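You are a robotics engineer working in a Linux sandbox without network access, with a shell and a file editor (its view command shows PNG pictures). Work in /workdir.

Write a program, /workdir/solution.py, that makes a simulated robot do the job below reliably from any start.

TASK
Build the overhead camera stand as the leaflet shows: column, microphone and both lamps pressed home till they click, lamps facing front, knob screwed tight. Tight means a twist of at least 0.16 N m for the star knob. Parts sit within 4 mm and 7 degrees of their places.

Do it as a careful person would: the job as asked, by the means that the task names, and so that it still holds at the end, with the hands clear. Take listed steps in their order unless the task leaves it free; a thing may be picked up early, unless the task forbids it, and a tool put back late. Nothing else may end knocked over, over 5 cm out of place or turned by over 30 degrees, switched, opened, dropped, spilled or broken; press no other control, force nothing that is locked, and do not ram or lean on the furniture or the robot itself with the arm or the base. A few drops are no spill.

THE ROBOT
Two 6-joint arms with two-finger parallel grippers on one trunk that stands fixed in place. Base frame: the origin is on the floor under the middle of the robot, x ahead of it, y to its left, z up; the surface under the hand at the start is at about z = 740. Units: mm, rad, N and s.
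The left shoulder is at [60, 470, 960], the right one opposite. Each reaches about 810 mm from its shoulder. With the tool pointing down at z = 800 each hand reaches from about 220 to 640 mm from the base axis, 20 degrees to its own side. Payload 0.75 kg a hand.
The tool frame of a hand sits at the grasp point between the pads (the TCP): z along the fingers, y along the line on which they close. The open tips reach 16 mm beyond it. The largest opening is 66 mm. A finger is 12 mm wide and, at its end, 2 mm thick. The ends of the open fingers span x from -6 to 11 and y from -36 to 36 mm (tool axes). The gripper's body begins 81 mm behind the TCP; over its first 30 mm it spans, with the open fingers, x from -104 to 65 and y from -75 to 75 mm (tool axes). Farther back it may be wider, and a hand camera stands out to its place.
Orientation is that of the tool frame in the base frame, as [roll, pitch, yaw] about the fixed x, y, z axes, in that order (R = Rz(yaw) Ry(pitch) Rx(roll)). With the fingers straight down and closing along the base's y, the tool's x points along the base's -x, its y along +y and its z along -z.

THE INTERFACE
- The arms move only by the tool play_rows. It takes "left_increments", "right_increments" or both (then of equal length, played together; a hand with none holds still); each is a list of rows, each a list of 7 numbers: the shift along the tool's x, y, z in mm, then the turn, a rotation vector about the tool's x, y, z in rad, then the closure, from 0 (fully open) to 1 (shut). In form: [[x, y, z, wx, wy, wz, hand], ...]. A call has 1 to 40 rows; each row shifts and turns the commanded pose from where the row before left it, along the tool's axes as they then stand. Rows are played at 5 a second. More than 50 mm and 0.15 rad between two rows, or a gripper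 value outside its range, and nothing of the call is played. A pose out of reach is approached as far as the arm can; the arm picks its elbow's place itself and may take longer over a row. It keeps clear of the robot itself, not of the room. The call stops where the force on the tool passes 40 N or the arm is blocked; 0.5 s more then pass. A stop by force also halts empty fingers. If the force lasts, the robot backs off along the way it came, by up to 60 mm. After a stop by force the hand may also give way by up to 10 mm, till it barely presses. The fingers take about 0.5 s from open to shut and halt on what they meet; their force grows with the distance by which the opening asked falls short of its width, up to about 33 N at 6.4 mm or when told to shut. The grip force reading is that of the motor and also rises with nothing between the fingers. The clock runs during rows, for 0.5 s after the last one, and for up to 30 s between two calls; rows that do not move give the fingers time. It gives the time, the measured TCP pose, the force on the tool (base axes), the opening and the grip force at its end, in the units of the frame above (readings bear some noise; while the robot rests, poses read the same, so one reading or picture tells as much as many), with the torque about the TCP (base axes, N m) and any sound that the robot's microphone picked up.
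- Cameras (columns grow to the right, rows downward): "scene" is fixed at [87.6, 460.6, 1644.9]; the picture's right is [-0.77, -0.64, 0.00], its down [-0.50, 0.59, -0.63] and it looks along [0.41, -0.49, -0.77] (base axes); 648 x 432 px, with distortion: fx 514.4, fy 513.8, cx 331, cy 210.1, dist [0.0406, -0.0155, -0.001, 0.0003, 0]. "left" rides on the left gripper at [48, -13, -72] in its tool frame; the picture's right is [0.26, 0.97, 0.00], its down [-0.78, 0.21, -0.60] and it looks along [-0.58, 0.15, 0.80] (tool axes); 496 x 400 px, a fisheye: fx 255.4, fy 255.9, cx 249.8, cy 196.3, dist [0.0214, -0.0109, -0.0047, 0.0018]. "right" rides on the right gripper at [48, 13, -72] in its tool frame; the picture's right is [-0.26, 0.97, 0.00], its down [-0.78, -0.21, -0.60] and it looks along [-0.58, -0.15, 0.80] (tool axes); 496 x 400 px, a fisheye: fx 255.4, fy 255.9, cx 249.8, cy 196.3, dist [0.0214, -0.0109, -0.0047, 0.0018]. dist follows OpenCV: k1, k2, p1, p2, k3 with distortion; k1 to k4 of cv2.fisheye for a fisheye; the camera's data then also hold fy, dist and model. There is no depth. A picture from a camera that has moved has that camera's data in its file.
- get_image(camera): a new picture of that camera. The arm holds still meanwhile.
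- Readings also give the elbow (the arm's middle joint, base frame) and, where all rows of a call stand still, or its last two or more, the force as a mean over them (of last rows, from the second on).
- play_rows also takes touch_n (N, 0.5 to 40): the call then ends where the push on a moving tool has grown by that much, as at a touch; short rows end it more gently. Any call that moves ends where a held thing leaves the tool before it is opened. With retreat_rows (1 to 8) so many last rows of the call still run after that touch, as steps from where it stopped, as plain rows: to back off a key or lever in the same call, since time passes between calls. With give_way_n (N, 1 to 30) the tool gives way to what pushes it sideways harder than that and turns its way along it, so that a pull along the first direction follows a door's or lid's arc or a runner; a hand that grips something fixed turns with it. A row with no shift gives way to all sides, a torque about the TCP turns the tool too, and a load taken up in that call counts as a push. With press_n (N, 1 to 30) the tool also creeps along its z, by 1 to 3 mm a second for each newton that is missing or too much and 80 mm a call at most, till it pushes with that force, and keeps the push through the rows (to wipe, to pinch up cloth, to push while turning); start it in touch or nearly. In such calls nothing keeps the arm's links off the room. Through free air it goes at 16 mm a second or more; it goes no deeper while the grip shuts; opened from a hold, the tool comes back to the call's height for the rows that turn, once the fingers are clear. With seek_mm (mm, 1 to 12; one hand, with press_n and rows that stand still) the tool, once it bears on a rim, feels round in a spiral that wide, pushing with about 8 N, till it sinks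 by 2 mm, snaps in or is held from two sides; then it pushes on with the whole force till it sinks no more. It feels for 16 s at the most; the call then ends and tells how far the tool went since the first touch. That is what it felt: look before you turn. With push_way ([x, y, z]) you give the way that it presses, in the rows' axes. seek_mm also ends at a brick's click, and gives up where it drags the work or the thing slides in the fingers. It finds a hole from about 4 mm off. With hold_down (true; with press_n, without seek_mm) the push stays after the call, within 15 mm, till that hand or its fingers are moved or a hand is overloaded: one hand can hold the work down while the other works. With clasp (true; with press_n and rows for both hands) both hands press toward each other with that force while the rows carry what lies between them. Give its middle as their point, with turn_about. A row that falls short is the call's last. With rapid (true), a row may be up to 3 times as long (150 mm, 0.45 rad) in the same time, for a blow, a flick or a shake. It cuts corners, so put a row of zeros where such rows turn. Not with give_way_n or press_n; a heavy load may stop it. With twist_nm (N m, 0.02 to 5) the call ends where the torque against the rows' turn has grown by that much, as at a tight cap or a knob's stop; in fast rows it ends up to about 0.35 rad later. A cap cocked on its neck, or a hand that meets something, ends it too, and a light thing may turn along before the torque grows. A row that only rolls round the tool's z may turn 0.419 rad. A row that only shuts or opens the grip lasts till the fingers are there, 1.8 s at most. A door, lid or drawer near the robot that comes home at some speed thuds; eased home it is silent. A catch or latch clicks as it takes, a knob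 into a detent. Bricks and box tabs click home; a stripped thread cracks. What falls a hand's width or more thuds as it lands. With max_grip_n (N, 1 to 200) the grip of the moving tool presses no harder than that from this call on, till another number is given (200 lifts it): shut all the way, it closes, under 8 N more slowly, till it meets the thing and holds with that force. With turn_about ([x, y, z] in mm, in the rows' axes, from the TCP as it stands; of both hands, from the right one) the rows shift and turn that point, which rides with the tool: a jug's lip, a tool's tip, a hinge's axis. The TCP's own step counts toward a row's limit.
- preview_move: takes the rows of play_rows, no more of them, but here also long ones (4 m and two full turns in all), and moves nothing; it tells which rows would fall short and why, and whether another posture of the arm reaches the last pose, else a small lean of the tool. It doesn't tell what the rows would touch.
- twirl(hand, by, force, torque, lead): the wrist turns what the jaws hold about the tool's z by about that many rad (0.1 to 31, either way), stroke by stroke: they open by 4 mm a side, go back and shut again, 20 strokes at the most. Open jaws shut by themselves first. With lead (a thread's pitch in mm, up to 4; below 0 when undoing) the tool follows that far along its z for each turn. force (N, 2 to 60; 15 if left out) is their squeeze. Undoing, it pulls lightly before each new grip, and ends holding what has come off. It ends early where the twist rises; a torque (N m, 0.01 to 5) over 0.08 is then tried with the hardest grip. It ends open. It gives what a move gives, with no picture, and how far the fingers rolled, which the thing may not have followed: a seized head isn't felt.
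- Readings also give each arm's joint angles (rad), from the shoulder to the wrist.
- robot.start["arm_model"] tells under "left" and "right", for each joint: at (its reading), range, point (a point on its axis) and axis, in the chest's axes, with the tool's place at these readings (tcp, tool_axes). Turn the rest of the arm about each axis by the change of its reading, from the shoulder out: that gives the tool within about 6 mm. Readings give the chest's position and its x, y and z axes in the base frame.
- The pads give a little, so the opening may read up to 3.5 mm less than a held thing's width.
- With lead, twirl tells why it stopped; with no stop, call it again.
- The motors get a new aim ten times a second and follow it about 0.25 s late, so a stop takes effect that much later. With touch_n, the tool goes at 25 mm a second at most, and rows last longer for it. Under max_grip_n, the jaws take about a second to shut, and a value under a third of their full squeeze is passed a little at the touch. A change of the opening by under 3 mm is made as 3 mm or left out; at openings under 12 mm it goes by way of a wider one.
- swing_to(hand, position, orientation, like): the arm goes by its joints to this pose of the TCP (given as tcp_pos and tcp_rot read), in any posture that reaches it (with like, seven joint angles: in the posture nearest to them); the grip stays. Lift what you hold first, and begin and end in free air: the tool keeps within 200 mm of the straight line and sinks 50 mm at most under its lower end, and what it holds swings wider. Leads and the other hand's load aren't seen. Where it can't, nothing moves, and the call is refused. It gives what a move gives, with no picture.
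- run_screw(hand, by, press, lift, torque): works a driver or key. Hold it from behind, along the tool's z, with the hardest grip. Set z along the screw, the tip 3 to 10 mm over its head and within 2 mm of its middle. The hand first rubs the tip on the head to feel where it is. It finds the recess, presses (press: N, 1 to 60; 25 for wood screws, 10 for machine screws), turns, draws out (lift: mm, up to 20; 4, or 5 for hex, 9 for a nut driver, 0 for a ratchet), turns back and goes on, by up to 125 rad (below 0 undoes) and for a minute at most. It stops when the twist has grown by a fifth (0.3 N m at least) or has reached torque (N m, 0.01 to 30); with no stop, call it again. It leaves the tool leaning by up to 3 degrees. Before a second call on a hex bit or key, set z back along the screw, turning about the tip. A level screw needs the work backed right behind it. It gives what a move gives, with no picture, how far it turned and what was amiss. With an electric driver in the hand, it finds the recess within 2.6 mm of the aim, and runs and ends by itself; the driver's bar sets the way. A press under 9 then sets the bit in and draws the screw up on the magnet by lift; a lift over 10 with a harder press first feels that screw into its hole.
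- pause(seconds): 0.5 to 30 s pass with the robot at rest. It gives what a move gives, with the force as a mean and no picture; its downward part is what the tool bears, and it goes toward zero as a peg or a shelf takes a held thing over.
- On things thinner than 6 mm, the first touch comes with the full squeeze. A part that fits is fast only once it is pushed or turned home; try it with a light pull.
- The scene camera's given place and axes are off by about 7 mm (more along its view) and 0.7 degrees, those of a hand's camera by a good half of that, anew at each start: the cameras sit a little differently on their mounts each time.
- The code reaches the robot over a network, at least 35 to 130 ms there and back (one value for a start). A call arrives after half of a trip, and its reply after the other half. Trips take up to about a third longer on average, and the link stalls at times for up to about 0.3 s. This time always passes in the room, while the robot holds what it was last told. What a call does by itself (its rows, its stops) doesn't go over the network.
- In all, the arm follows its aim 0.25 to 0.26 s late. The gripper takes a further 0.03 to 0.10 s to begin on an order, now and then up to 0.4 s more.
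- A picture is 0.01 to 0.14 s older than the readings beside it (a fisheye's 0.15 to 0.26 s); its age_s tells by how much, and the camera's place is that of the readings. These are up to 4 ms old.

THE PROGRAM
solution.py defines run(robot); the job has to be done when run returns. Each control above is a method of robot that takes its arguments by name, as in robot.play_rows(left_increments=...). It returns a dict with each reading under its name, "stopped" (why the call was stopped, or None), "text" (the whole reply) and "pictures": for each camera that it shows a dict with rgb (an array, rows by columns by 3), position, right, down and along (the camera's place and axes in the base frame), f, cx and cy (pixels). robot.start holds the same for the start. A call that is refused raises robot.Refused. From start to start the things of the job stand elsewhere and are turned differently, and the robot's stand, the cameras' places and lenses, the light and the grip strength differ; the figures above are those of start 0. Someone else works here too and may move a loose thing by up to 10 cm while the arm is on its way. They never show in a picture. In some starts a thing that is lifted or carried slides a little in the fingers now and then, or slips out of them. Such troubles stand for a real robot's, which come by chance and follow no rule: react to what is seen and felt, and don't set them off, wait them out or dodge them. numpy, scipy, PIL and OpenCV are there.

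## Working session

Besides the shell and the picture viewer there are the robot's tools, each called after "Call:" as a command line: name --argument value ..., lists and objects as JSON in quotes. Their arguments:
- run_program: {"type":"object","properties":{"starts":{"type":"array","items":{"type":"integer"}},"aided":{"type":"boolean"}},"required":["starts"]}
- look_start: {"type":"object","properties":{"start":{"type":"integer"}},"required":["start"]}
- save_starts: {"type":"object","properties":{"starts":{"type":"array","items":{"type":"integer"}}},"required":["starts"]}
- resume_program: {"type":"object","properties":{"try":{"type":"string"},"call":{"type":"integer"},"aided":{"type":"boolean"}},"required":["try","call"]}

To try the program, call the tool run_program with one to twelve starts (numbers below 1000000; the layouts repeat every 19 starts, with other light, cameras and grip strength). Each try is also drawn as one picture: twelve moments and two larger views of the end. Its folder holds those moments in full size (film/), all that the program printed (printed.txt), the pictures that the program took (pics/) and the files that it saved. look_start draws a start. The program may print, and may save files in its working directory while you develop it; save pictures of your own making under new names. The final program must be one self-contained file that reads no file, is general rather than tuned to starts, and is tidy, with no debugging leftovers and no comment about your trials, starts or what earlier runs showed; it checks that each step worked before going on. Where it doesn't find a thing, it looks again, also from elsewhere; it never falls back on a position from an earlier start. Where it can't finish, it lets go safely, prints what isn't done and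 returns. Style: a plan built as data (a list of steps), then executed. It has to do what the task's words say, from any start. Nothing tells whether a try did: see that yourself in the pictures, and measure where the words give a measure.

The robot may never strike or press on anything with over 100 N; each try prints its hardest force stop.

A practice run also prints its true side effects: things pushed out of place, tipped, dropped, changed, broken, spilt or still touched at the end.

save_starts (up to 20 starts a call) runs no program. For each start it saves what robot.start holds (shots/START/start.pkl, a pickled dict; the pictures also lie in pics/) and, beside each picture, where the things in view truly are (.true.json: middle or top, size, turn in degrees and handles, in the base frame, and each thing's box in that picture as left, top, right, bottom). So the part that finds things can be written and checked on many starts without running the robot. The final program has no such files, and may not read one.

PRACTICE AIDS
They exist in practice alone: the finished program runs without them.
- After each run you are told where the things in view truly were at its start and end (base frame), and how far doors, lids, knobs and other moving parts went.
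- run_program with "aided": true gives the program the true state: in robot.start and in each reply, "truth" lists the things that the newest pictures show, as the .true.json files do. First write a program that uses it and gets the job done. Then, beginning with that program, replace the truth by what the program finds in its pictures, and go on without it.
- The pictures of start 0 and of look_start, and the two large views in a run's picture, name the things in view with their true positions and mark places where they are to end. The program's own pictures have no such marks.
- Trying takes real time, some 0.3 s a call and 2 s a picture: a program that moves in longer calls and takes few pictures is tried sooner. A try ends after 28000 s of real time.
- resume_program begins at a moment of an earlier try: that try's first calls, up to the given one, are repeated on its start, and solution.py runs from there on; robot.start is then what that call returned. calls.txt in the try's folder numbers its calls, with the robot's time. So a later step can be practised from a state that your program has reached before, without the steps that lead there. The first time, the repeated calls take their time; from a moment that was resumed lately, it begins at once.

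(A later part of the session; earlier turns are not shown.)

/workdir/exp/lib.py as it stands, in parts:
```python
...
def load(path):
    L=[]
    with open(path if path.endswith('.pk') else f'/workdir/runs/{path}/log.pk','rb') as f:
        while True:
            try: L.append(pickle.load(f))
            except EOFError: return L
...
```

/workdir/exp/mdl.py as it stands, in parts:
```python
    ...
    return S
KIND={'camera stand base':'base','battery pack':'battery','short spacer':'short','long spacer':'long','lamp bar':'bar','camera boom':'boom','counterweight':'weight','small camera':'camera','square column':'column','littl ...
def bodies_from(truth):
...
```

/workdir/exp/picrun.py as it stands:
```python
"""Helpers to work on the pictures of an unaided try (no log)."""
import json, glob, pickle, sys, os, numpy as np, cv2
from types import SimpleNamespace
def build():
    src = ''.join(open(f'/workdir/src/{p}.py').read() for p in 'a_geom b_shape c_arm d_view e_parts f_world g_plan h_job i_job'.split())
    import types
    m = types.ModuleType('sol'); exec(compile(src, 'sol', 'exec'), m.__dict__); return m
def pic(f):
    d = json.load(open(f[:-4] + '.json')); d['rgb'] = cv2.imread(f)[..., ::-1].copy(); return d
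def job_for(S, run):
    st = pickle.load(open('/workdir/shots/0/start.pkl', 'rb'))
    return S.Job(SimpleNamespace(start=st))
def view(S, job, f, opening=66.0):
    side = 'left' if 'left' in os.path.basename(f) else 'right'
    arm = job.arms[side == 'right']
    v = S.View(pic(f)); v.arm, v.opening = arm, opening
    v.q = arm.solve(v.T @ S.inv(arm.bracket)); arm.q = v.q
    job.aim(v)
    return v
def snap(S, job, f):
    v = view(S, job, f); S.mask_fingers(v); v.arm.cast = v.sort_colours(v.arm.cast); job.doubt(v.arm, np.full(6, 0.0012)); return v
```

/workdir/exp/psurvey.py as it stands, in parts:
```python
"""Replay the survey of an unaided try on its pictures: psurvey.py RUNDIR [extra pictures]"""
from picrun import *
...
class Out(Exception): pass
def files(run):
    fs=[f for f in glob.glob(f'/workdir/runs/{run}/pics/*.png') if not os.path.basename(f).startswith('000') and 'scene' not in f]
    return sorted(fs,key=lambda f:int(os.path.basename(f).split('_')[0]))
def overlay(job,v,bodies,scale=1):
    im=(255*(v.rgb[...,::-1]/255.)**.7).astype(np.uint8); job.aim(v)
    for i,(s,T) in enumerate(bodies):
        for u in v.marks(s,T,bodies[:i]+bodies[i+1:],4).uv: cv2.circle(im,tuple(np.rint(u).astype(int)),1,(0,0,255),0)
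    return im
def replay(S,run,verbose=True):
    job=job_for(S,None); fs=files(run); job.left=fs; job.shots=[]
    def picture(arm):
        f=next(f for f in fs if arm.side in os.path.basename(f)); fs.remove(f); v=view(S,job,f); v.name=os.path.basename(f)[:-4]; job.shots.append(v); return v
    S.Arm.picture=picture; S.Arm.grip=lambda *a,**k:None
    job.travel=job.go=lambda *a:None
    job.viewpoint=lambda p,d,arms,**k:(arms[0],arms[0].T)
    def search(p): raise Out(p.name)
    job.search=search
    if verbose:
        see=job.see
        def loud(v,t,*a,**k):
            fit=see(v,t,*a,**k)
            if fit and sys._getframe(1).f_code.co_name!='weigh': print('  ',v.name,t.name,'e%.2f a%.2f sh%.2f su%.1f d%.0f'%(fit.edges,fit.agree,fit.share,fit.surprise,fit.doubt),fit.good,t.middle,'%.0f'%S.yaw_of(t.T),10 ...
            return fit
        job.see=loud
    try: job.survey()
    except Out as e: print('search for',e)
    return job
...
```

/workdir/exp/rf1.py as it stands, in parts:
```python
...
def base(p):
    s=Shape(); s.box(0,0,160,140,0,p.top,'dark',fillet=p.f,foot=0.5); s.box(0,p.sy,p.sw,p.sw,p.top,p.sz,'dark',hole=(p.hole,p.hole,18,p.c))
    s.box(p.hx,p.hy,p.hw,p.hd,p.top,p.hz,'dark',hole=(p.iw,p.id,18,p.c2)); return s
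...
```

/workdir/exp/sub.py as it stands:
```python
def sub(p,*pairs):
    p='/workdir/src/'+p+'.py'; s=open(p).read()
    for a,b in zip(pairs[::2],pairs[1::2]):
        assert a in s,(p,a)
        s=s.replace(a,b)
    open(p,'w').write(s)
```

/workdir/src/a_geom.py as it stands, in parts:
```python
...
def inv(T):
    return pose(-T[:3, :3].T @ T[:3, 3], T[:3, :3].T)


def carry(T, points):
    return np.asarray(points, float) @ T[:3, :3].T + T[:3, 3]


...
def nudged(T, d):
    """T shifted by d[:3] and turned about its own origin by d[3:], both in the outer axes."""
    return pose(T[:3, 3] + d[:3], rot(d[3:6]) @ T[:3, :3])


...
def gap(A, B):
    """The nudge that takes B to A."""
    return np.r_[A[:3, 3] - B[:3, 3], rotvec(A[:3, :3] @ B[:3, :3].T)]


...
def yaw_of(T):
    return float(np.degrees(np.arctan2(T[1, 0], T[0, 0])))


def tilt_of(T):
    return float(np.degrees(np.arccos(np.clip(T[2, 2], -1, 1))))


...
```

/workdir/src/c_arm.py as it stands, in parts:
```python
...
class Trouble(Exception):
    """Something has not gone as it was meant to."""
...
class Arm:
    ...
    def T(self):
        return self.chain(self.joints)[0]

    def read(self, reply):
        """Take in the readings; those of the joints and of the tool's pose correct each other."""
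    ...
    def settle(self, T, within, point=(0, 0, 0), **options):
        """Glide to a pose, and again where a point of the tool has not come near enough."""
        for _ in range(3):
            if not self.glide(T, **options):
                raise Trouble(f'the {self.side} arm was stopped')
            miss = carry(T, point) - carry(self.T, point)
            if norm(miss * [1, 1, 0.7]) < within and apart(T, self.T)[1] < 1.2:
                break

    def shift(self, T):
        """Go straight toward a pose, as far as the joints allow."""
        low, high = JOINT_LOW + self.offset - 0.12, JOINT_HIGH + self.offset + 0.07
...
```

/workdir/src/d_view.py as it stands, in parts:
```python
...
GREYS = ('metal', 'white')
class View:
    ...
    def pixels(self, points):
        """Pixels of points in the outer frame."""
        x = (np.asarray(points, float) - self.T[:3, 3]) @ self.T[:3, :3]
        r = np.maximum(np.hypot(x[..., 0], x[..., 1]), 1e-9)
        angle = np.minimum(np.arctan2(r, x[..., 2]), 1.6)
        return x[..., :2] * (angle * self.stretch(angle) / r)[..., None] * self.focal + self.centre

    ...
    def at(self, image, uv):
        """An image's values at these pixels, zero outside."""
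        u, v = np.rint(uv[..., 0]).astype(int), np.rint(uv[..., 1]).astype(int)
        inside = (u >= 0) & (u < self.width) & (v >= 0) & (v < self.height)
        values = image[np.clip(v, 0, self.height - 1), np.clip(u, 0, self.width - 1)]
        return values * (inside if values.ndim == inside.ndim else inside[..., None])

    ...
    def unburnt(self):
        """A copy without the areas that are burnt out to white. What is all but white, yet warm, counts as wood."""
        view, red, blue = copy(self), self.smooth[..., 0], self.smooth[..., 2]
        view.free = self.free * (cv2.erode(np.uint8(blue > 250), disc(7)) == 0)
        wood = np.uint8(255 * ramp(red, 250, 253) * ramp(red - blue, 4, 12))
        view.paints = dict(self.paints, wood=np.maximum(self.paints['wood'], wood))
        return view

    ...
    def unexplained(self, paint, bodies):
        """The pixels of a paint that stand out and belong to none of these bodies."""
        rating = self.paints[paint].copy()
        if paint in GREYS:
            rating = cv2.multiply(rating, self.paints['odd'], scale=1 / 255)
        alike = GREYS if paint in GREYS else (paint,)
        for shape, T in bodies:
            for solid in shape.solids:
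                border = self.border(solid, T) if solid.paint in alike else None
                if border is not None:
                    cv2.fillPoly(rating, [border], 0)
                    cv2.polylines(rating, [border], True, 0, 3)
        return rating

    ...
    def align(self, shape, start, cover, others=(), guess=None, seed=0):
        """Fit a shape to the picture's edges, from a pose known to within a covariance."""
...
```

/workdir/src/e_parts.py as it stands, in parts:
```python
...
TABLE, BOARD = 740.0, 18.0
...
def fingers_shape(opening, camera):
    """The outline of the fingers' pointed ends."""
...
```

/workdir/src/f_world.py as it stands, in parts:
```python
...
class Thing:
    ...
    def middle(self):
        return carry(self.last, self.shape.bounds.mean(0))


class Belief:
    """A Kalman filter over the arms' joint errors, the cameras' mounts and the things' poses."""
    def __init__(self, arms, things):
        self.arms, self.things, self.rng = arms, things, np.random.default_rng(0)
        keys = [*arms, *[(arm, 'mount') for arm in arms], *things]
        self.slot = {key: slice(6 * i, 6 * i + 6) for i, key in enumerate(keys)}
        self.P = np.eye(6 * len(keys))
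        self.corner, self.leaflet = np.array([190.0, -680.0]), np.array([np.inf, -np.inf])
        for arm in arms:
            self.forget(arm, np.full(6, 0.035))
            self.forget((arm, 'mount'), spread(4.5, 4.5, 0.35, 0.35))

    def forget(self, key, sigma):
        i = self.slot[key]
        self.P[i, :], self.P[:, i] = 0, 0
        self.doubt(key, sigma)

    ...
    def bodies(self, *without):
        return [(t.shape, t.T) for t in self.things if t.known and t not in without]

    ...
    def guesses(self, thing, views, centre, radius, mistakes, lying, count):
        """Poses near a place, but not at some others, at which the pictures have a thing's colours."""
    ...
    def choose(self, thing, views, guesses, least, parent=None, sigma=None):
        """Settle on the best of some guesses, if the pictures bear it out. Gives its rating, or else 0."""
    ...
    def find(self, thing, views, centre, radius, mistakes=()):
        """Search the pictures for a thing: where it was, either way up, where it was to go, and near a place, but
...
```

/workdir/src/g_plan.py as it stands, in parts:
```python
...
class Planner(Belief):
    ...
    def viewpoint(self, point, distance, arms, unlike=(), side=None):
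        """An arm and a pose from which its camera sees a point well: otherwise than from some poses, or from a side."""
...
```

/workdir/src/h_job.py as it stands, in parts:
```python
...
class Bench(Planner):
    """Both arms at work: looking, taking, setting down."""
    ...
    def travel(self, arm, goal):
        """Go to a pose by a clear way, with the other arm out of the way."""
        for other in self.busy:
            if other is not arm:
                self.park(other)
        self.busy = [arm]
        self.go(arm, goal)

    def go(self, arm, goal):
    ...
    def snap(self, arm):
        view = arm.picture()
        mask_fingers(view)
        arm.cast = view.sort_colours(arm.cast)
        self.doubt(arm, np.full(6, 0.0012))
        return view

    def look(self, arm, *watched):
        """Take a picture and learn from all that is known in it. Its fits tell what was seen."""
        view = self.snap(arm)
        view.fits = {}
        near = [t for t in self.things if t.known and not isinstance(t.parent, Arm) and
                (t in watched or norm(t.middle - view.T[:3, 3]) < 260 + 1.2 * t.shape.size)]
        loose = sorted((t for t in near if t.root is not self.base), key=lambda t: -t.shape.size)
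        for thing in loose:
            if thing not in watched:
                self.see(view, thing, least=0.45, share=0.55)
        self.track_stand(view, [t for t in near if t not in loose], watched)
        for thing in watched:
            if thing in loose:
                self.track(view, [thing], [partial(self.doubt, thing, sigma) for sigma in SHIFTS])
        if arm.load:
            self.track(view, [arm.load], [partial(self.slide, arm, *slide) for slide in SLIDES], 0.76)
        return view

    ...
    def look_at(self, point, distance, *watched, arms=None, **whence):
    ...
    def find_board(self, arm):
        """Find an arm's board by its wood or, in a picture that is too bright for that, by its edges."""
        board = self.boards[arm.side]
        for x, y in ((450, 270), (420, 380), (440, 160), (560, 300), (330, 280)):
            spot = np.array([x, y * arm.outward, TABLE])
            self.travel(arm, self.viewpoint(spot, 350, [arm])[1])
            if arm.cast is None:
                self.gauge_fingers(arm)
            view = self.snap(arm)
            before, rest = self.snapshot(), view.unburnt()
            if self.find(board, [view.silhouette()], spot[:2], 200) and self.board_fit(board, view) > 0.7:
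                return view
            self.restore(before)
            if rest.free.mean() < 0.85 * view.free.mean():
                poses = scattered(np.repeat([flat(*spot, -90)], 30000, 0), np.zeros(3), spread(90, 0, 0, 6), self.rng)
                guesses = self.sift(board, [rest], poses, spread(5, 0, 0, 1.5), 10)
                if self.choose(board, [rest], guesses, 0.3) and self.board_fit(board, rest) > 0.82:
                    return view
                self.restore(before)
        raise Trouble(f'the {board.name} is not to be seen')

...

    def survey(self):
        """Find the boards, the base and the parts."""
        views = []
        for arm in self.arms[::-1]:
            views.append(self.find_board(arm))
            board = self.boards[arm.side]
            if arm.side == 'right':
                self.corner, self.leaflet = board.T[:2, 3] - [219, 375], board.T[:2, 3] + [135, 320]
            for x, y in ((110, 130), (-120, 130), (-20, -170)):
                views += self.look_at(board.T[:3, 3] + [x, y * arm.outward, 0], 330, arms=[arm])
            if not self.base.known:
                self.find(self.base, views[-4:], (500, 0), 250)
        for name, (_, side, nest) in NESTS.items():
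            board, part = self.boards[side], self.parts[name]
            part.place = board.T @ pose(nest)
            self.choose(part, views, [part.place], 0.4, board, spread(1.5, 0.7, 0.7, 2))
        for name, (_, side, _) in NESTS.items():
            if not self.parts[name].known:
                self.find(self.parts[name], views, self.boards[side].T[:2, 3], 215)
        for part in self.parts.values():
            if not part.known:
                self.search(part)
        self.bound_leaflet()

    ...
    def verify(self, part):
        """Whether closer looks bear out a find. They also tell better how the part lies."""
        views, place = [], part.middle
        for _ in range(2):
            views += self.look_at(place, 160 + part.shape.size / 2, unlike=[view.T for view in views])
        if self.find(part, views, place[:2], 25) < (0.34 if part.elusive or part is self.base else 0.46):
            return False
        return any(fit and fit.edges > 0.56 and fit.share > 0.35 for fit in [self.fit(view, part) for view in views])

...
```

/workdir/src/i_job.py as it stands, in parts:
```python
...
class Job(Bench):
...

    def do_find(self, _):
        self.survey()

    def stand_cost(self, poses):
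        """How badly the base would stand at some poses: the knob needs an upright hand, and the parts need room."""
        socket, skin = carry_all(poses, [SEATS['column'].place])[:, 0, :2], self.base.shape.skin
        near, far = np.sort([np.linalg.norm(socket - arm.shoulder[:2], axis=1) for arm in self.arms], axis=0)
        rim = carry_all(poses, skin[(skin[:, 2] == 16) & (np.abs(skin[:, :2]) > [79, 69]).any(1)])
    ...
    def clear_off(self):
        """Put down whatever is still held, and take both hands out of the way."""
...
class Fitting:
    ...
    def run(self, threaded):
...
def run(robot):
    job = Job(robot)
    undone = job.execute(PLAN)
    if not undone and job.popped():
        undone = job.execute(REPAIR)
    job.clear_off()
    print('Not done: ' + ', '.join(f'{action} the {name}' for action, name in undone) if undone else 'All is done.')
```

View /workdir/tmp/o.png

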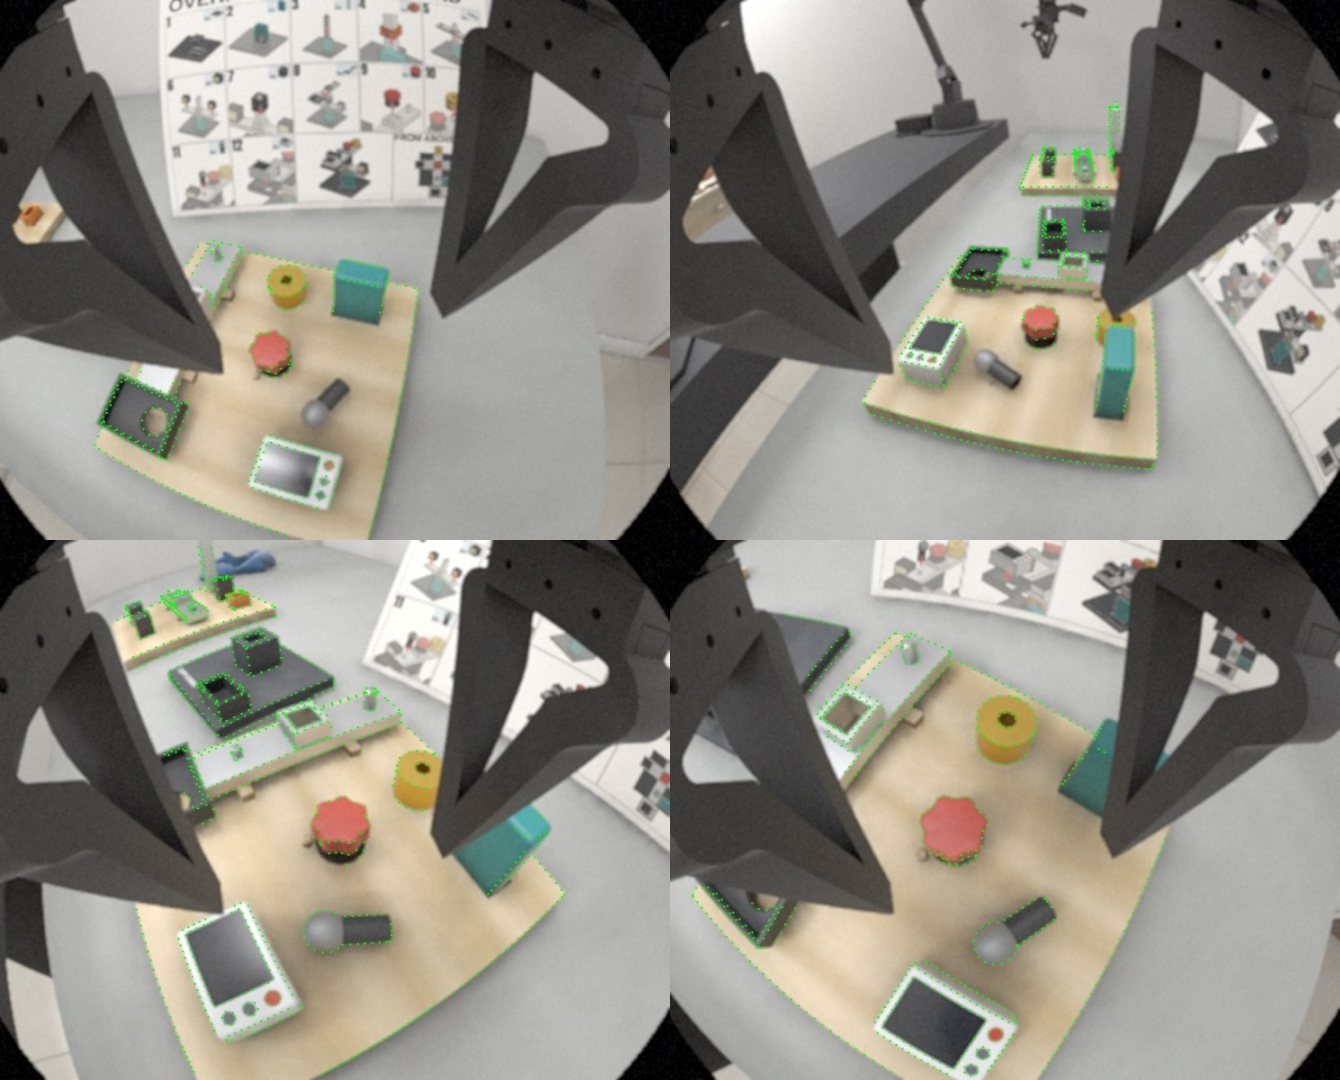

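```bash
cd /workdir/exp; ls -la ../runs/*/log.pk | wc -l; cat > g3.py <<'E'
import psurvey
from psurvey import *
S=build(); tiles=[]
TRUE={127:(438,-214,768),128:(524,-333,768),130:(462,-436,768),131:(401,-285,768),137:(450,-364,768),138:(435,-331,768)}
for n in range(127,139):
    S=build(); job=replay(S,f'042_start{n}',False); p=job.parts['microphone']
    views=[v for v in job.shots if hasattr(v,'paints') and v.arm.side=='right']
    if not p.known:
        c=job.boards['right'].T[:2,3]; p.tumbled=False
        gs=job.guesses(p,views,c,215,[],True,13); r=job.choose(p,views,gs,0.15); print(n,'not found; low threshold',r)
        if not r: continue
    out=[]
    for v in views:
        fit=job.fit(v,p)
        if not fit or fit.share<0.7: continue
        log=np.log(v.smooth+2); ball=v.pixels(S.carry(p.T,[0,0,34.3])); stem=v.pixels(S.carry(p.T,[0,0,10]))
        uv=ball+np.array([(x,y) for x in range(-4,5,2) for y in range(-4,5,2)])
        out.append('e%.2f a%.2f sp%.2f ball m%.2f d%.2f'%(fit.edges,fit.agree,fit.spill,v.at(v.paints['metal'],uv).mean()/255,v.at(v.paints['dark'],uv).mean()/255))
    print(n,'t%.0f'%S.tilt_of(p.T),' | '.join(out))
E
time python3 g3.py
```

```text
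20
127 t87 e0.92 a0.93 sp0.18 ball m1.00 d0.21 | e0.90 a0.92 sp0.29 ball m1.00 d0.32 | e0.84 a0.86 sp0.12 ball m0.96 d0.22 | e0.68 a0.89 sp0.14 ball m1.00 d0.18
128 t85 e0.86 a0.93 sp0.08 ball m0.86 d0.42 | e0.93 a0.94 sp0.27 ball m1.00 d0.13 | e0.86 a0.92 sp0.06 ball m0.84 d0.37 | e0.86 a0.91 sp0.25 ball m0.83 d0.43
129 t0 e0.70 a0.84 sp0.05 ball m1.00 d0.29 | e0.51 a0.86 sp0.03 ball m1.00 d0.08 | e0.85 a0.85 sp0.10 ball m1.00 d0.12 | e0.87 a0.83 sp0.05 ball m0.96 d0.39
search for camera
130 t84 e0.42 a0.61 sp0.38 ball m0.51 d0.47 | e0.92 a0.94 sp0.13 ball m0.75 d0.48
search for microphone
131 not found; low threshold 0.0
132 t0 e0.59 a0.83 sp0.26 ball m1.00 d0.41 | e0.52 a0.85 sp0.41 ball m1.00 d0.19 | e0.75 a0.81 sp0.07 ball m0.92 d0.28 | e0.81 a0.84 sp0.15 ball m1.00 d0.38
133 t0 e0.64 a0.85 sp0.05 ball m0.99 d0.28 | e0.50 a0.83 sp0.03 ball m1.00 d0.16 | e0.80 a0.82 sp0.09 ball m0.96 d0.26 | e0.84 a0.83 sp0.06 ball m1.00 d0.26
134 t0 e0.79 a0.85 sp0.05 ball m1.00 d0.44 | e0.57 a0.84 sp0.02 ball m1.00 d0.06 | e0.81 a0.86 sp0.07 ball m0.99 d0.09 | e0.80 a0.87 sp0.09 ball m0.99 d0.43
135 t0 e0.74 a0.84 sp0.09 ball m1.00 d0.32 | e0.51 a0.82 sp0.00 ball m1.00 d0.10 | e0.80 a0.84 sp0.04 ball m0.99 d0.13 | e0.83 a0.83 sp0.02 ball m0.98 d0.23
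136 t0 e0.64 a0.85 sp0.07 ball m1.00 d0.14 | e0.57 a0.85 sp0.03 ball m1.00 d0.04 | e0.78 a0.79 sp0.05 ball m0.99 d0.14 | e0.85 a0.86 sp0.22 ball m1.00 d0.26
137 t84 e0.89 a0.91 sp1.01 ball m1.00 d0.30 | e0.90 a0.93 sp0.44 ball m1.00 d0.28 | e0.82 a0.92 sp0.19 ball m0.92 d0.29
138 t84 e0.86 a0.91 sp0.19 ball m1.00 d0.27 | e0.93 a0.96 sp0.07 ball m0.80 d0.03 | e0.81 a0.91 sp0.14 ball m0.99 d0.09 | e0.70 a0.88 sp0.17 ball m1.00 d0.17
real	1m35.134s
user	2m14.748s
sys	0m0.731s
```

```bash
cd /workdir/exp; cat > g4.py <<'E'
from psurvey import *
rows=[]
for n in (131,130):
    S=build(); job=replay(S,f'042_start{n}',False)
    views=[v for v in job.shots if hasattr(v,'paints') and v.arm.side=='right']; print(n,[v.name for v in views],job.arms[1].cast,[t.name for t in job.things if not t.known])
    for v in views[:2]:
        p=v.paints
        rows.append(np.hstack([overlay(job,v,job.bodies()),np.dstack([p['dark'],p['metal'],p['wood']]),np.dstack([p['odd'],p['white'],v.unexplained('dark',job.bodies())])]))
cv2.imwrite('/workdir/tmp/o.png',cv2.resize(np.vstack(rows),None,fx=.85,fy=.85,interpolation=cv2.INTER_AREA))
E
python3 g4.py
```

```text
search for microphone
131 ['007_right', '010_right', '012_right', '015_right'] [-0.  0. -0.] ['microphone']
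search for camera
130 ['007_right', '010_right', '012_right', '015_right'] [-0.  0.  0.] ['camera', 'counterweight']
```

View /workdir/tmp/o.png

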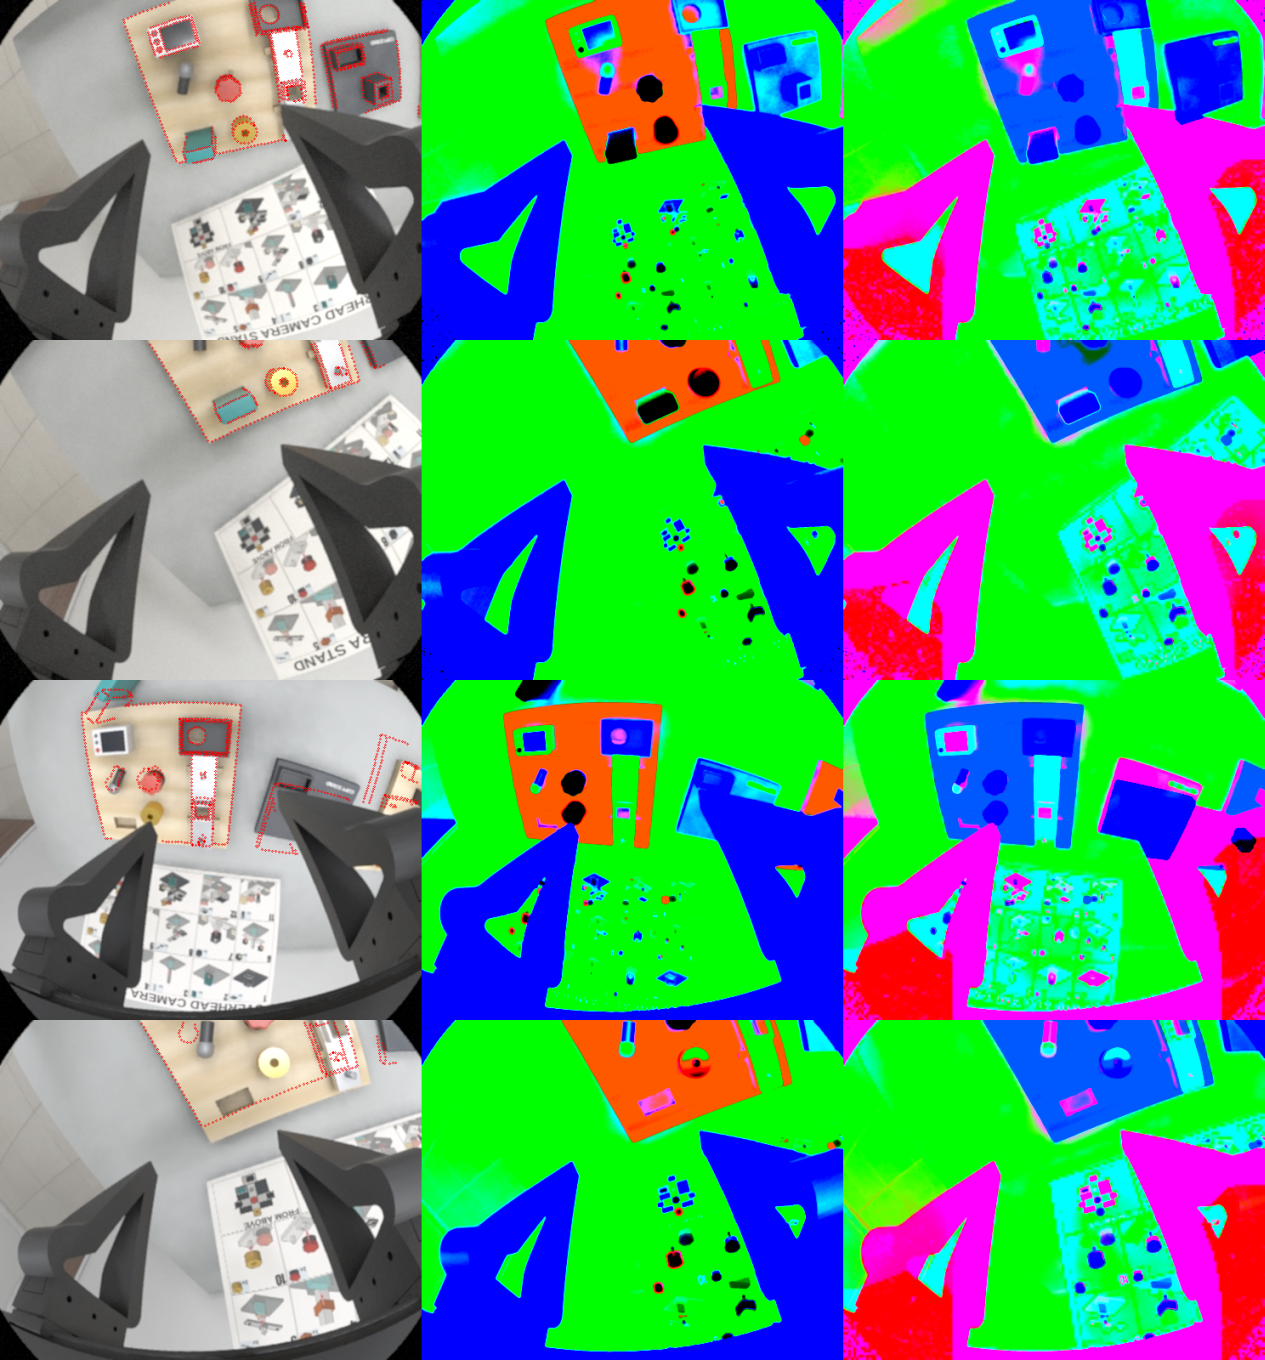

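Call:
save_starts --starts '[127,128,129,130,131,132,133,134,135,136,137,138]'

```text
shots/127: start.pkl, pics/000_scene.true.json, pics/000_right.true.json, pics/000_left.true.json
shots/128: start.pkl, pics/000_scene.true.json, pics/000_right.true.json, pics/000_left.true.json
shots/129: start.pkl, pics/000_scene.true.json, pics/000_right.true.json, pics/000_left.true.json
shots/130: start.pkl, pics/000_scene.true.json, pics/000_right.true.json, pics/000_left.true.json
shots/131: start.pkl, pics/000_scene.true.json, pics/000_right.true.json, pics/000_left.true.json
shots/132: start.pkl, pics/000_scene.true.json, pics/000_right.true.json, pics/000_left.true.json
shots/133: start.pkl, pics/000_scene.true.json, pics/000_right.true.json, pics/000_left.true.json
shots/134: start.pkl, pics/000_scene.true.json, pics/000_right.true.json, pics/000_left.true.json
shots/135: start.pkl, pics/000_scene.true.json, pics/000_right.true.json, pics/000_left.true.json
shots/136: start.pkl, pics/000_scene.true.json, pics/000_right.true.json, pics/000_left.true.json
shots/137: start.pkl, pics/000_scene.true.json, pics/000_right.true.json, pics/000_left.true.json
shots/138: start.pkl, pics/000_scene.true.json, pics/000_right.true.json, pics/000_left.true.json
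```

```bash
cd /workdir/exp; python3 - <<'E'
import re
s=open('picrun.py').read()
s=s.replace("st = pickle.load(open('/workdir/shots/0/start.pkl', 'rb'))","n = run.split('start')[-1] if run else 0\n    st = pickle.load(open(f'/workdir/shots/{n}/start.pkl', 'rb'))")
open('picrun.py','w').write(s)
s=open('psurvey.py').read().replace("job=job_for(S,None)","job=job_for(S,run)"); open('psurvey.py','w').write(s)
E
cat > g5.py <<'E'
from psurvey import *
S=build(); job=replay(S,'042_start130',False); print([t.name for t in job.things if not t.known])
fs=files('042_start130'); print(len(fs))
print(' '.join(os.path.basename(f)[:-4].replace('_right','r').replace('_left','l') for f in fs))
E
python3 g5.py
```

```text
search for camera
['camera', 'counterweight']
208
006r 007r 010r 012r 015r 019l 020l 023l 025l 028l 032r 035r 038r 040r 043r 046r 049r 052r 055r 058r 060r 063r 065r 068r 070r 073r 075r 079l 083r 087l 090l 092l 095l 097l 099l 102l 104l 106l 113r 115r 117r 120r 123l 125l 128l 130l 134r 136r 138r 141r 143r 145r 148r 150r 152r 154r 157r 159r 161r 164r 166r 168r 170r 173r 175r 177r 181l 184r 186r 189r 191r 194l 197l 200r 202r 206l 208l 211r 213r 217l 219l 221l 223l 226l 228l 230l 232l 234l 237l 240r 242r 244r 246r 250l 252l 254l 256l 259r 262r 273r 275r 278r 287r 291r 294r 298r 300r 302r 306r 311r 315l 318l 322l 324l 326l 331l 336l 340r 347r 350l 353l 358l 360l 362l 369l 374l 376l 379l 384l 386l 388l 394l 399l 401l 405l 409l 411l 413l 416l 421l 423l 430l 433l 436l 440l 442l 448l 452r 455r 459r 461r 463r 466r 469r 474r 476r 487r 490l 493l 497l 499l 501l 507l 512l 516r 519r 523r 525r 527r 532r 537r 539r 542r 546r 549r 551r 554r 559r 561r 591r 593r 618r 621r 636r 637r 640r 643r 647r 649r 651r 656r 661r 663r 666r 670r 673r 675r 678r 683r 685r 697r 699r 702r 706r 709r 711r 714r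 719r
```

View /workdir/runs/042_start130/film.png

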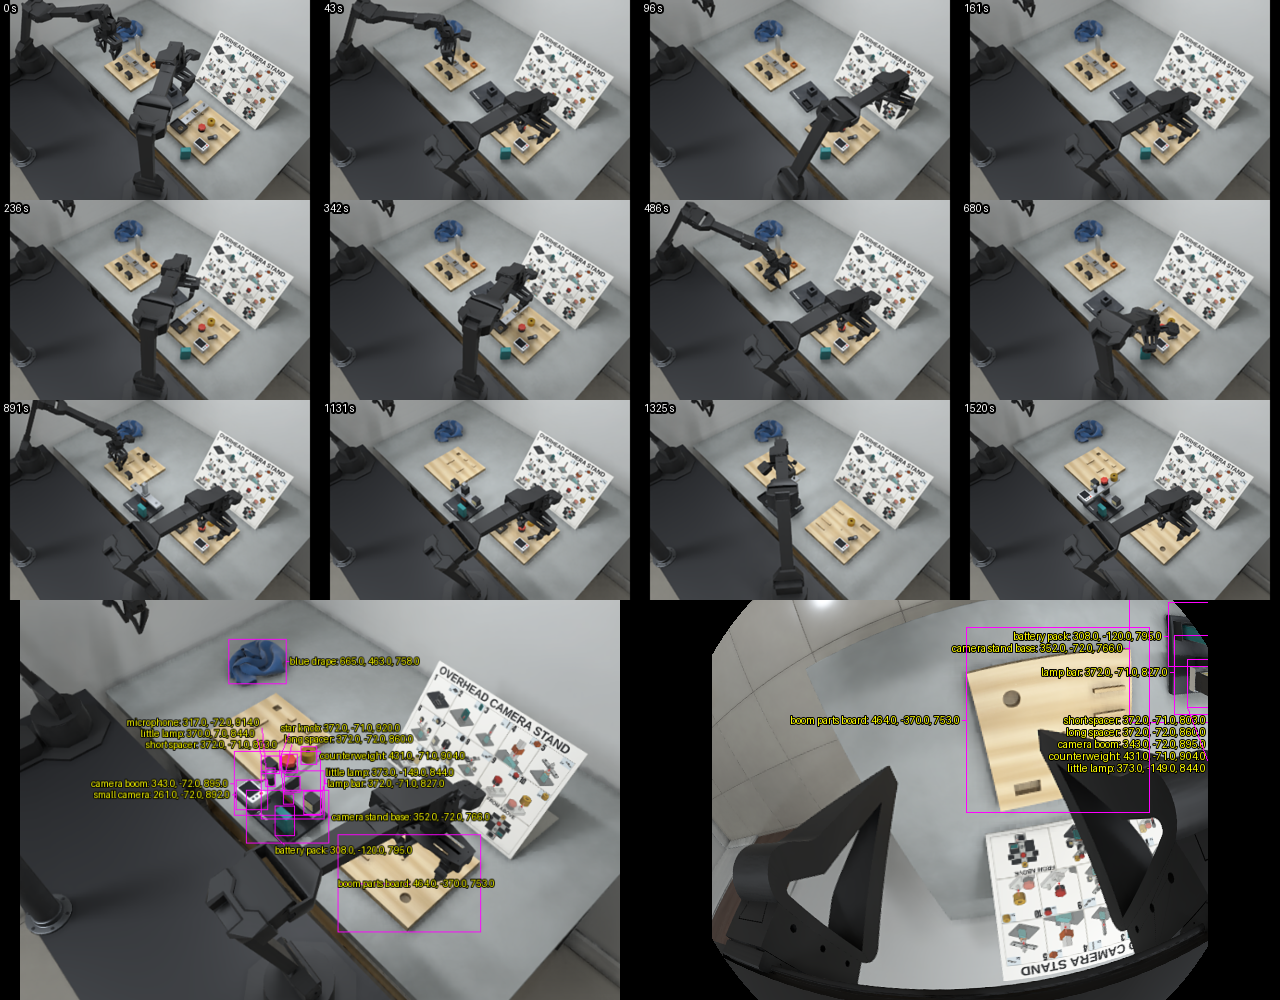

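```bash
cd /workdir/exp; cat > g6.py <<'E'
from psurvey import *
S=build()
old=S.Belief.learn
def learn(s,v,t,fit):
    old(s,v,t,fit)
    if isinstance(t,S.Arm): print('gauge',t.side,'e%.2f su%.1f'%(fit.edges,fit.surprise),S.gap(t.mount,t.bracket)*[1,1,1,57,57,57], (S.inv(t.bracket)@t.mount)[:3,3])
S.Belief.learn=learn
ch=S.Belief.choose
def choose(s,t,*a,**k):
    r=ch(s,t,*a,**k)
    if t.kind in S.GROUND: print('choose',t.name,'%.2f'%r,t.known and (t.middle,round(S.yaw_of(t.T))),1000*s.arms[1].offset)
    return r
S.Belief.choose=choose
job=replay(S,'042_start130')
vs=[v for v in job.shots if hasattr(v,'paints')][:4]
ims=[overlay(job,v,job.bodies()) for v in vs]
cv2.imwrite('/workdir/tmp/o.png',np.vstack([np.hstack(ims[i:i+2]) for i in range(0,len(ims),2)]))
E
python3 g6.py
```

```text
gauge right e0.96 su2.2 [ 4.6 -1.  -8.1 -0.1  0.   0.3] [-2.1  1.5 -9. ]
choose right board 0.84 (array([ 457.1, -358.9,  749. ]), 87) [ -6.6 -16.9 -13.2 -24.3  19.9   4.2]
   007_right right board e0.86 a0.69 sh0.90 su1.2 d8 True [ 459.6 -360.7  749. ] -93 [ -5.8 -19.7 -15.7 -28.7  23.5   2.6]
   010_right right board e0.64 a0.84 sh0.48 su1.8 d9 True [ 458.8 -358.6  749. ] -96 [  2.1  -2.2 -37.1 -30.5  27.5  50.9]
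   012_right right board e0.13 a0.48 sh0.79 su1.9 d2 False [ 458.8 -358.6  749. ] -96 [  2.1  -2.2 -37.1 -30.5  27.5  50.9]
   015_right right board e0.49 a0.64 sh0.77 su3.7 d3 False [ 458.8 -358.6  749. ] -96 [  2.1  -2.2 -37.1 -30.5  27.5  50.9]
choose base 0.42 (array([550.7, -87.5, 766. ]), -100) [ 21.6  -3.4 -34.8 -30.5  26.9  49.4]
gauge left e0.98 su2.0 [-7.9 -1.9  2.4 -0.  -0.1  0.1] [-3.9  4.3  6.2]
choose left board 0.79 (array([493.2, 171. , 749. ]), -1) [ 21.6  -3.4 -34.8 -30.5  26.9  49.4]
   020_left left board e0.91 a0.77 sh0.84 su1.4 d9 True [490.6 169.5 749. ] -91 [  9.6   2.    0.  -33.5  10.7  -4.4]
   023_left left board e0.92 a0.68 sh0.40 su0.6 d7 True [488.8 170.1 749. ] -91 [  8.7   0.3  -1.2 -35.1  17.8  -8. ]
   023_left base e0.16 a0.29 sh0.39 su3.1 d26 False [550.7 -87.5 766. ] -100 [  8.7   0.3  -1.2 -35.1  17.8  -8. ]
   025_left left board e0.85 a0.78 sh0.70 su0.7 d3 True [488.9 170.  749. ] -91 [  9.6   5.2  -9.9 -35.6  24.4  -9. ]
   028_left left board e0.82 a0.72 sh0.53 su1.3 d4 True [487.2 170.8 749. ] -91 [ 11.2  -3.5   5.1 -35.8  14.7  -5.7]
   028_left right board e0.53 a0.70 sh0.28 su0.8 d26 False [ 456.3 -351.   749. ] -94 [ 11.2  -3.5   5.1 -35.8  14.7  -5.7]
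   028_left base e0.18 a0.35 sh1.00 su1.4 d25 False [550.7 -87.5 766. ] -100 [ 11.2  -3.5   5.1 -35.8  14.7  -5.7]
   028_left base e0.17 a0.35 sh1.00 su1.6 d21 False [550.7 -87.5 766. ] -100 [ 11.2  -3.5   5.1 -35.8  14.7  -5.7]
   028_left base e0.18 a0.41 sh1.00 su1.2 d29 False [550.7 -87.5 766. ] -100 [ 11.2  -3.5   5.1 -35.8  14.7  -5.7]
search for camera
```

View /workdir/tmp/o.png

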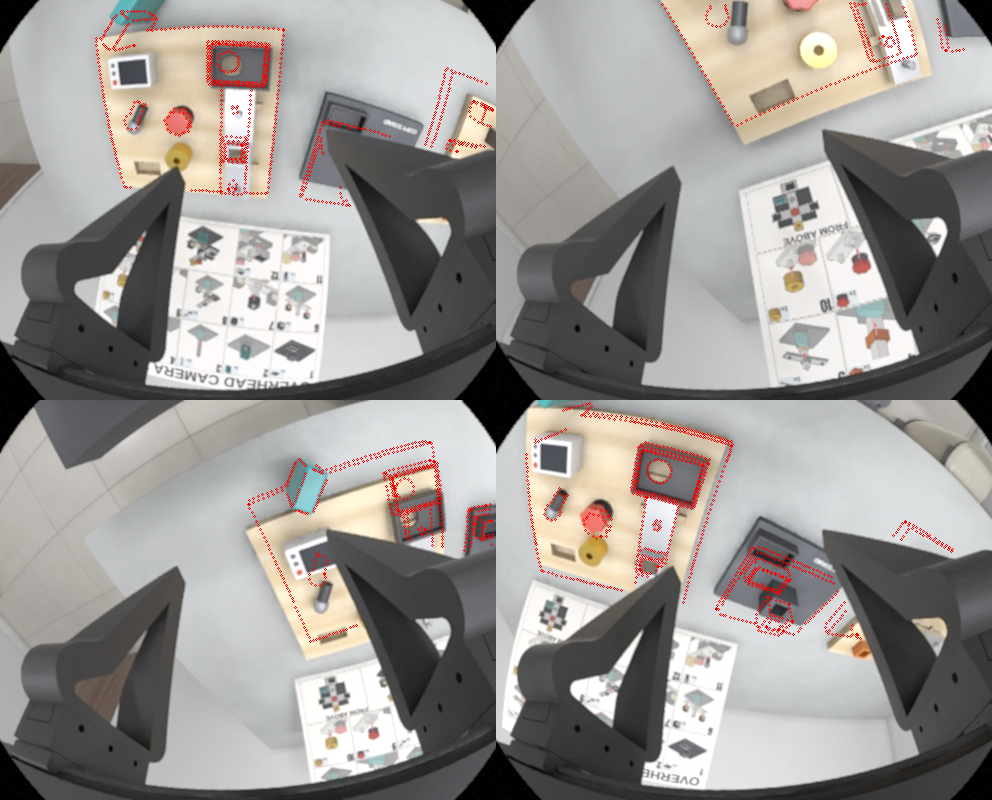

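```bash
cd /workdir/exp
cat > /tmp/e.py <<'E'
from sub import sub
sub('h_job',
'''        for _ in range(3):
            view = arm.picture()
            shape, cover = fingers_shape(arm.width, arm.mount), self.cover(view, arm)
            fit = max((view.align(shape, arm.T, cover, seed=seed) for seed in range(5)), key=lambda f: f.edges)
            if fit.edges > 0.9:
                break
            self.go(arm, nudged(arm.T, np.r_[15, 0, 0, 0, 0, 0.25]))
        self.learn(view, arm, fit)
''','''        for enough in (0.9, 0.85, 0.8, 0.7, 0.6):
            view = arm.picture()
            shape, cover = fingers_shape(arm.width, arm.mount), self.cover(view, arm)
            fit = max((view.align(shape, arm.T, cover, seed=seed) for seed in range(5)), key=lambda f: f.edges)
            if fit.edges > enough:
                return self.learn(view, arm, fit)
            self.go(arm, nudged(arm.T, np.r_[15, 0, 0, 0, 0, 0.25]))
        raise Trouble(f'the {arm.side} fingers are not to be seen')
''',
'''    def look(self, arm, *watched):
        """Take a picture and learn from all that is known in it. Its fits tell what was seen."""
        view = self.snap(arm)
        view.fits = {}
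''','''    def look(self, arm, *watched):
        return self.study(self.snap(arm), *watched)

    def study(self, view, *watched):
        """Learn from all that is known in a picture. Its fits then tell what was seen."""
        arm, view.fits = view.arm, {}
''',
'''            spot = np.array([x, y * arm.outward, TABLE])
            self.travel(arm, self.viewpoint(spot, 350, [arm])[1])
''','''            spot = np.array([x, y * arm.outward, TABLE])
            self.travel(arm, self.viewpoint(spot, 350, [arm])[1])
''',
'''    def survey(self):
''','''    def gauge_arm(self, arm):
        """Picture an arm's board from three more sides, and learn from the clearest fit first. Gives the views."""
        def edges(view):
            fit = self.fit(view.unburnt(), board)
            return fit.edges if fit and fit.share > 0.3 else np.nan

        board, views = self.boards[arm.side], []
        for x, y in ((110, 130), (-120, 130), (-20, -170)):
            T = self.viewpoint(board.T[:3, 3] + [x, y * arm.outward, 0], 330, [arm])[1]
            if T is not None:
                self.travel(arm, T)
                views.append(self.snap(arm))
        unused = list(views)
        while unused:
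            self.study(unused.pop(np.nan_to_num([edges(view) for view in unused]).argmax()))
        if any(edges(view) < 0.55 for view in views):
            raise Trouble(f'the pictures of the {board.name} do not agree')
        return views

    def survey(self):
''',
'''            for x, y in ((110, 130), (-120, 130), (-20, -170)):
                views += self.look_at(board.T[:3, 3] + [x, y * arm.outward, 0], 330, arms=[arm])
            if not self.base.known:
''','''            views += self.gauge_arm(arm)
            if not self.base.known:
''',
'''        if self.find(part, views, place[:2], 25) < (0.34 if part.elusive or part is self.base else 0.46):
''','''        if not views or self.find(part, views, place[:2], 25) < (0.34 if part.elusive or part is self.base else 0.46):
''')
sub('f_world',
'''        self.P = np.eye(6 * len(keys))
        self.corner, self.leaflet = np.array([190.0, -680.0]), np.array([np.inf, -np.inf])
        for arm in arms:
            self.forget(arm, np.full(6, 0.035))
''','''        self.start_afresh()

    def start_afresh(self):
        self.P = np.eye(6 * len(self.slot))
        self.corner, self.leaflet = np.array([190.0, -680.0]), np.array([np.inf, -np.inf])
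        for thing in self.things:
            thing.parent = thing.local = None
        for arm in self.arms:
            arm.offset, arm.mount, arm.cast = np.zeros(6), arm.bracket, None
            self.forget(arm, np.full(6, 0.035))
''')
sub('i_job',
'''    def do_find(self, _):
        self.survey()
''','''    def do_find(self, _):
        """Survey the bench. A further try doesn't build on what a failed one has seen."""
        if any(arm.cast is not None for arm in self.arms):
            self.clear_off()
            self.start_afresh()
        self.survey()
''')
sub('d_view',
'''        if paint in GREYS:
            rating = cv2.multiply(rating, self.paints['odd'], scale=1 / 255)
''','''        if paint in GREYS:
            rating = cv2.multiply(rating, self.paints['odd'], scale=1 / 255)
        elif paint == 'dark':
            rating = cv2.multiply(rating, 255 - self.paints['wood'], scale=1 / 255)
''',
'''"""The pixels of a paint that stand out and belong to none of these bodies."""''',
'''"""The pixels of a paint that stand out from table and shadows and belong to none of these bodies."""''')
E
PYTHONPATH=$PYTHONPATH:. python3 /tmp/e.py; cat > g7.py <<'E'
from psurvey import *
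import time
for n in map(int,sys.argv[1:]):
    S=build(); log=[]; t0=time.time()
    ch=S.Belief.choose; R={}
    def choose(s,t,*a,**k):
        r=ch(s,t,*a,**k); R[t.name]=r; return r
    S.Belief.choose=choose
    ga=S.Bench.gauge_arm
    def gauge(s,arm):
        vs=ga(s,arm); log.append(arm.side[0]+' '+' '.join('%.2f/%.1f'%(f.edges,f.share) for v in vs for f in [s.fit(v.unburnt(),s.boards[arm.side])] if f)); return vs
    S.Bench.gauge_arm=gauge
    try: job=replay(S,f'042_start{n}',False)
    except S.Trouble as e: print(n,'TROUBLE',e); continue
    print(n,'|'.join(log),'base',job.base.middle[:2].round(),round(S.yaw_of(job.base.T)),' '.join('%s%.2f'%(k[:2]+k[-1],r) for k,r in R.items()),'%.0fs'%(time.time()-t0),flush=True)
E
python3 g7.py 127 128 129 130 131 132 > ../tmp/a.log 2>&1 & python3 g7.py 133 134 135 136 137 138 > ../tmp/b.log 2>&1; wait; cat ../tmp/a.log ../tmp/b.log
```

```text
127 r 0.97/0.5 0.86/0.7 0.89/0.5|l 0.85/0.5 0.93/0.8 0.84/0.5 base [476.  64.] -84 rid0.73 bae0.64 led0.72 bom0.72 lar0.75 caa0.81 con0.57 lep0.88 rip0.81 bay0.74 knb0.80 cot0.79 shr0.66 lor0.69 mie0.73 16s
128 r 0.93/0.5 0.89/0.8 0.91/0.8|l 0.91/0.4 0.84/0.8 0.84/0.6 base [551. -31.] -94 rid0.67 bae0.57 led0.66 bom0.67 lar0.72 caa0.74 con0.55 lep0.83 rip0.82 bay0.78 knb0.76 cot0.80 shr0.66 lor0.70 mie0.76 23s
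129 r 0.92/0.5 0.91/0.8 0.89/0.8|l 0.90/0.4 0.70/0.7 0.87/0.5 base [531. -13.] -97 rid0.79 bae0.69 led0.88 bom0.72 lar0.69 caa0.80 con0.51 lep0.69 rip0.72 bay0.75 knb0.77 cot0.79 shr0.51 lor0.56 mie0.68 7s
130 r 0.92/0.5 0.77/0.8 0.94/0.7|l 0.87/0.4 0.84/0.7 0.81/0.5 base [ 488. -111.] -97 rid0.84 bae0.61 led0.79 bom0.59 lar0.69 caa0.60 con0.46 lep0.68 rip0.75 bay0.79 knb0.63 cot0.37 shr0.56 lor0.53 mie0.75 15s
search for microphone
131 r 0.96/0.5 0.86/0.8 0.65/0.6|l 0.86/0.6 0.85/0.8 0.87/0.7 base [449.  16.] -82 rid0.58 bae0.56 led0.77 bom0.55 lar0.72 caa0.70 con0.49 lep0.80 rip0.82 bay0.61 knb0.73 cot0.69 shr0.60 lor0.61 mie0.00 10s
132 r 0.93/0.5 0.90/0.8 0.84/0.6|l 0.88/0.4 0.90/0.8 0.88/0.6 base [535.  19.] -94 rid0.70 bae0.58 led0.69 bom0.57 lar0.74 caa0.63 con0.52 lep0.77 rip0.79 bay0.75 knb0.68 cot0.74 shr0.58 lor0.71 mie0.57 14s
133 r 0.92/0.5 0.91/0.8 0.89/0.6|l 0.91/0.4 0.71/0.7 0.87/0.6 base [532. -26.] -70 rid0.73 bae0.65 led0.85 bom0.67 lar0.68 caa0.79 con0.56 lep0.70 rip0.71 bay0.78 knb0.82 cot0.81 shr0.53 lor0.54 mie0.66 11s
134 r 0.94/0.5 0.89/0.8 0.83/0.8|l 0.92/0.4 0.83/0.8 0.86/0.6 base [548. -28.] -80 rid0.59 bae0.60 led0.72 bom0.66 lar0.73 caa0.75 con0.59 lep0.81 rip0.80 bay0.70 knb0.79 cot0.77 shr0.61 lor0.66 mie0.67 15s
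135 r 0.97/0.5 0.90/0.8 0.94/0.6|l 0.88/0.5 0.82/0.7 0.89/0.6 base [440. -60.] -91 rid0.81 bae0.55 led0.79 bom0.63 lar0.72 caa0.76 con0.54 lep0.83 rip0.86 bay0.69 knb0.72 cot0.70 shr0.65 lor0.70 mie0.66 12s
136 r 0.97/0.5 0.89/0.8 0.91/0.6|l 0.90/0.5 0.94/0.8 0.91/0.6 base [502.  22.] -90 rid0.75 bae0.67 led0.84 bom0.62 lar0.73 caa0.79 con0.50 lep0.83 rip0.74 bay0.70 knb0.75 cot0.75 shr0.67 lor0.47 mie0.59 15s
137 r 0.84/0.7 0.84/0.9 0.81/0.5|l 0.91/0.4 0.73/0.7 0.88/0.6 base [507. -77.] -82 rid0.68 bae0.62 led0.63 bom0.59 lar0.73 caa0.68 con0.50 lep0.80 rip0.70 bay0.72 knb0.74 cot0.66 shr0.66 lor0.66 mie0.75 17s
138 r 0.97/0.5 0.88/0.8 0.89/0.6|l 0.94/0.4 0.84/0.7 0.87/0.5 base [477. -46.] -91 rid0.79 bae0.64 led0.82 bom0.65 lar0.73 caa0.81 con0.51 lep0.81 rip0.77 bay0.71 knb0.77 cot0.73 shr0.66 lor0.66 mie0.69 12s
```

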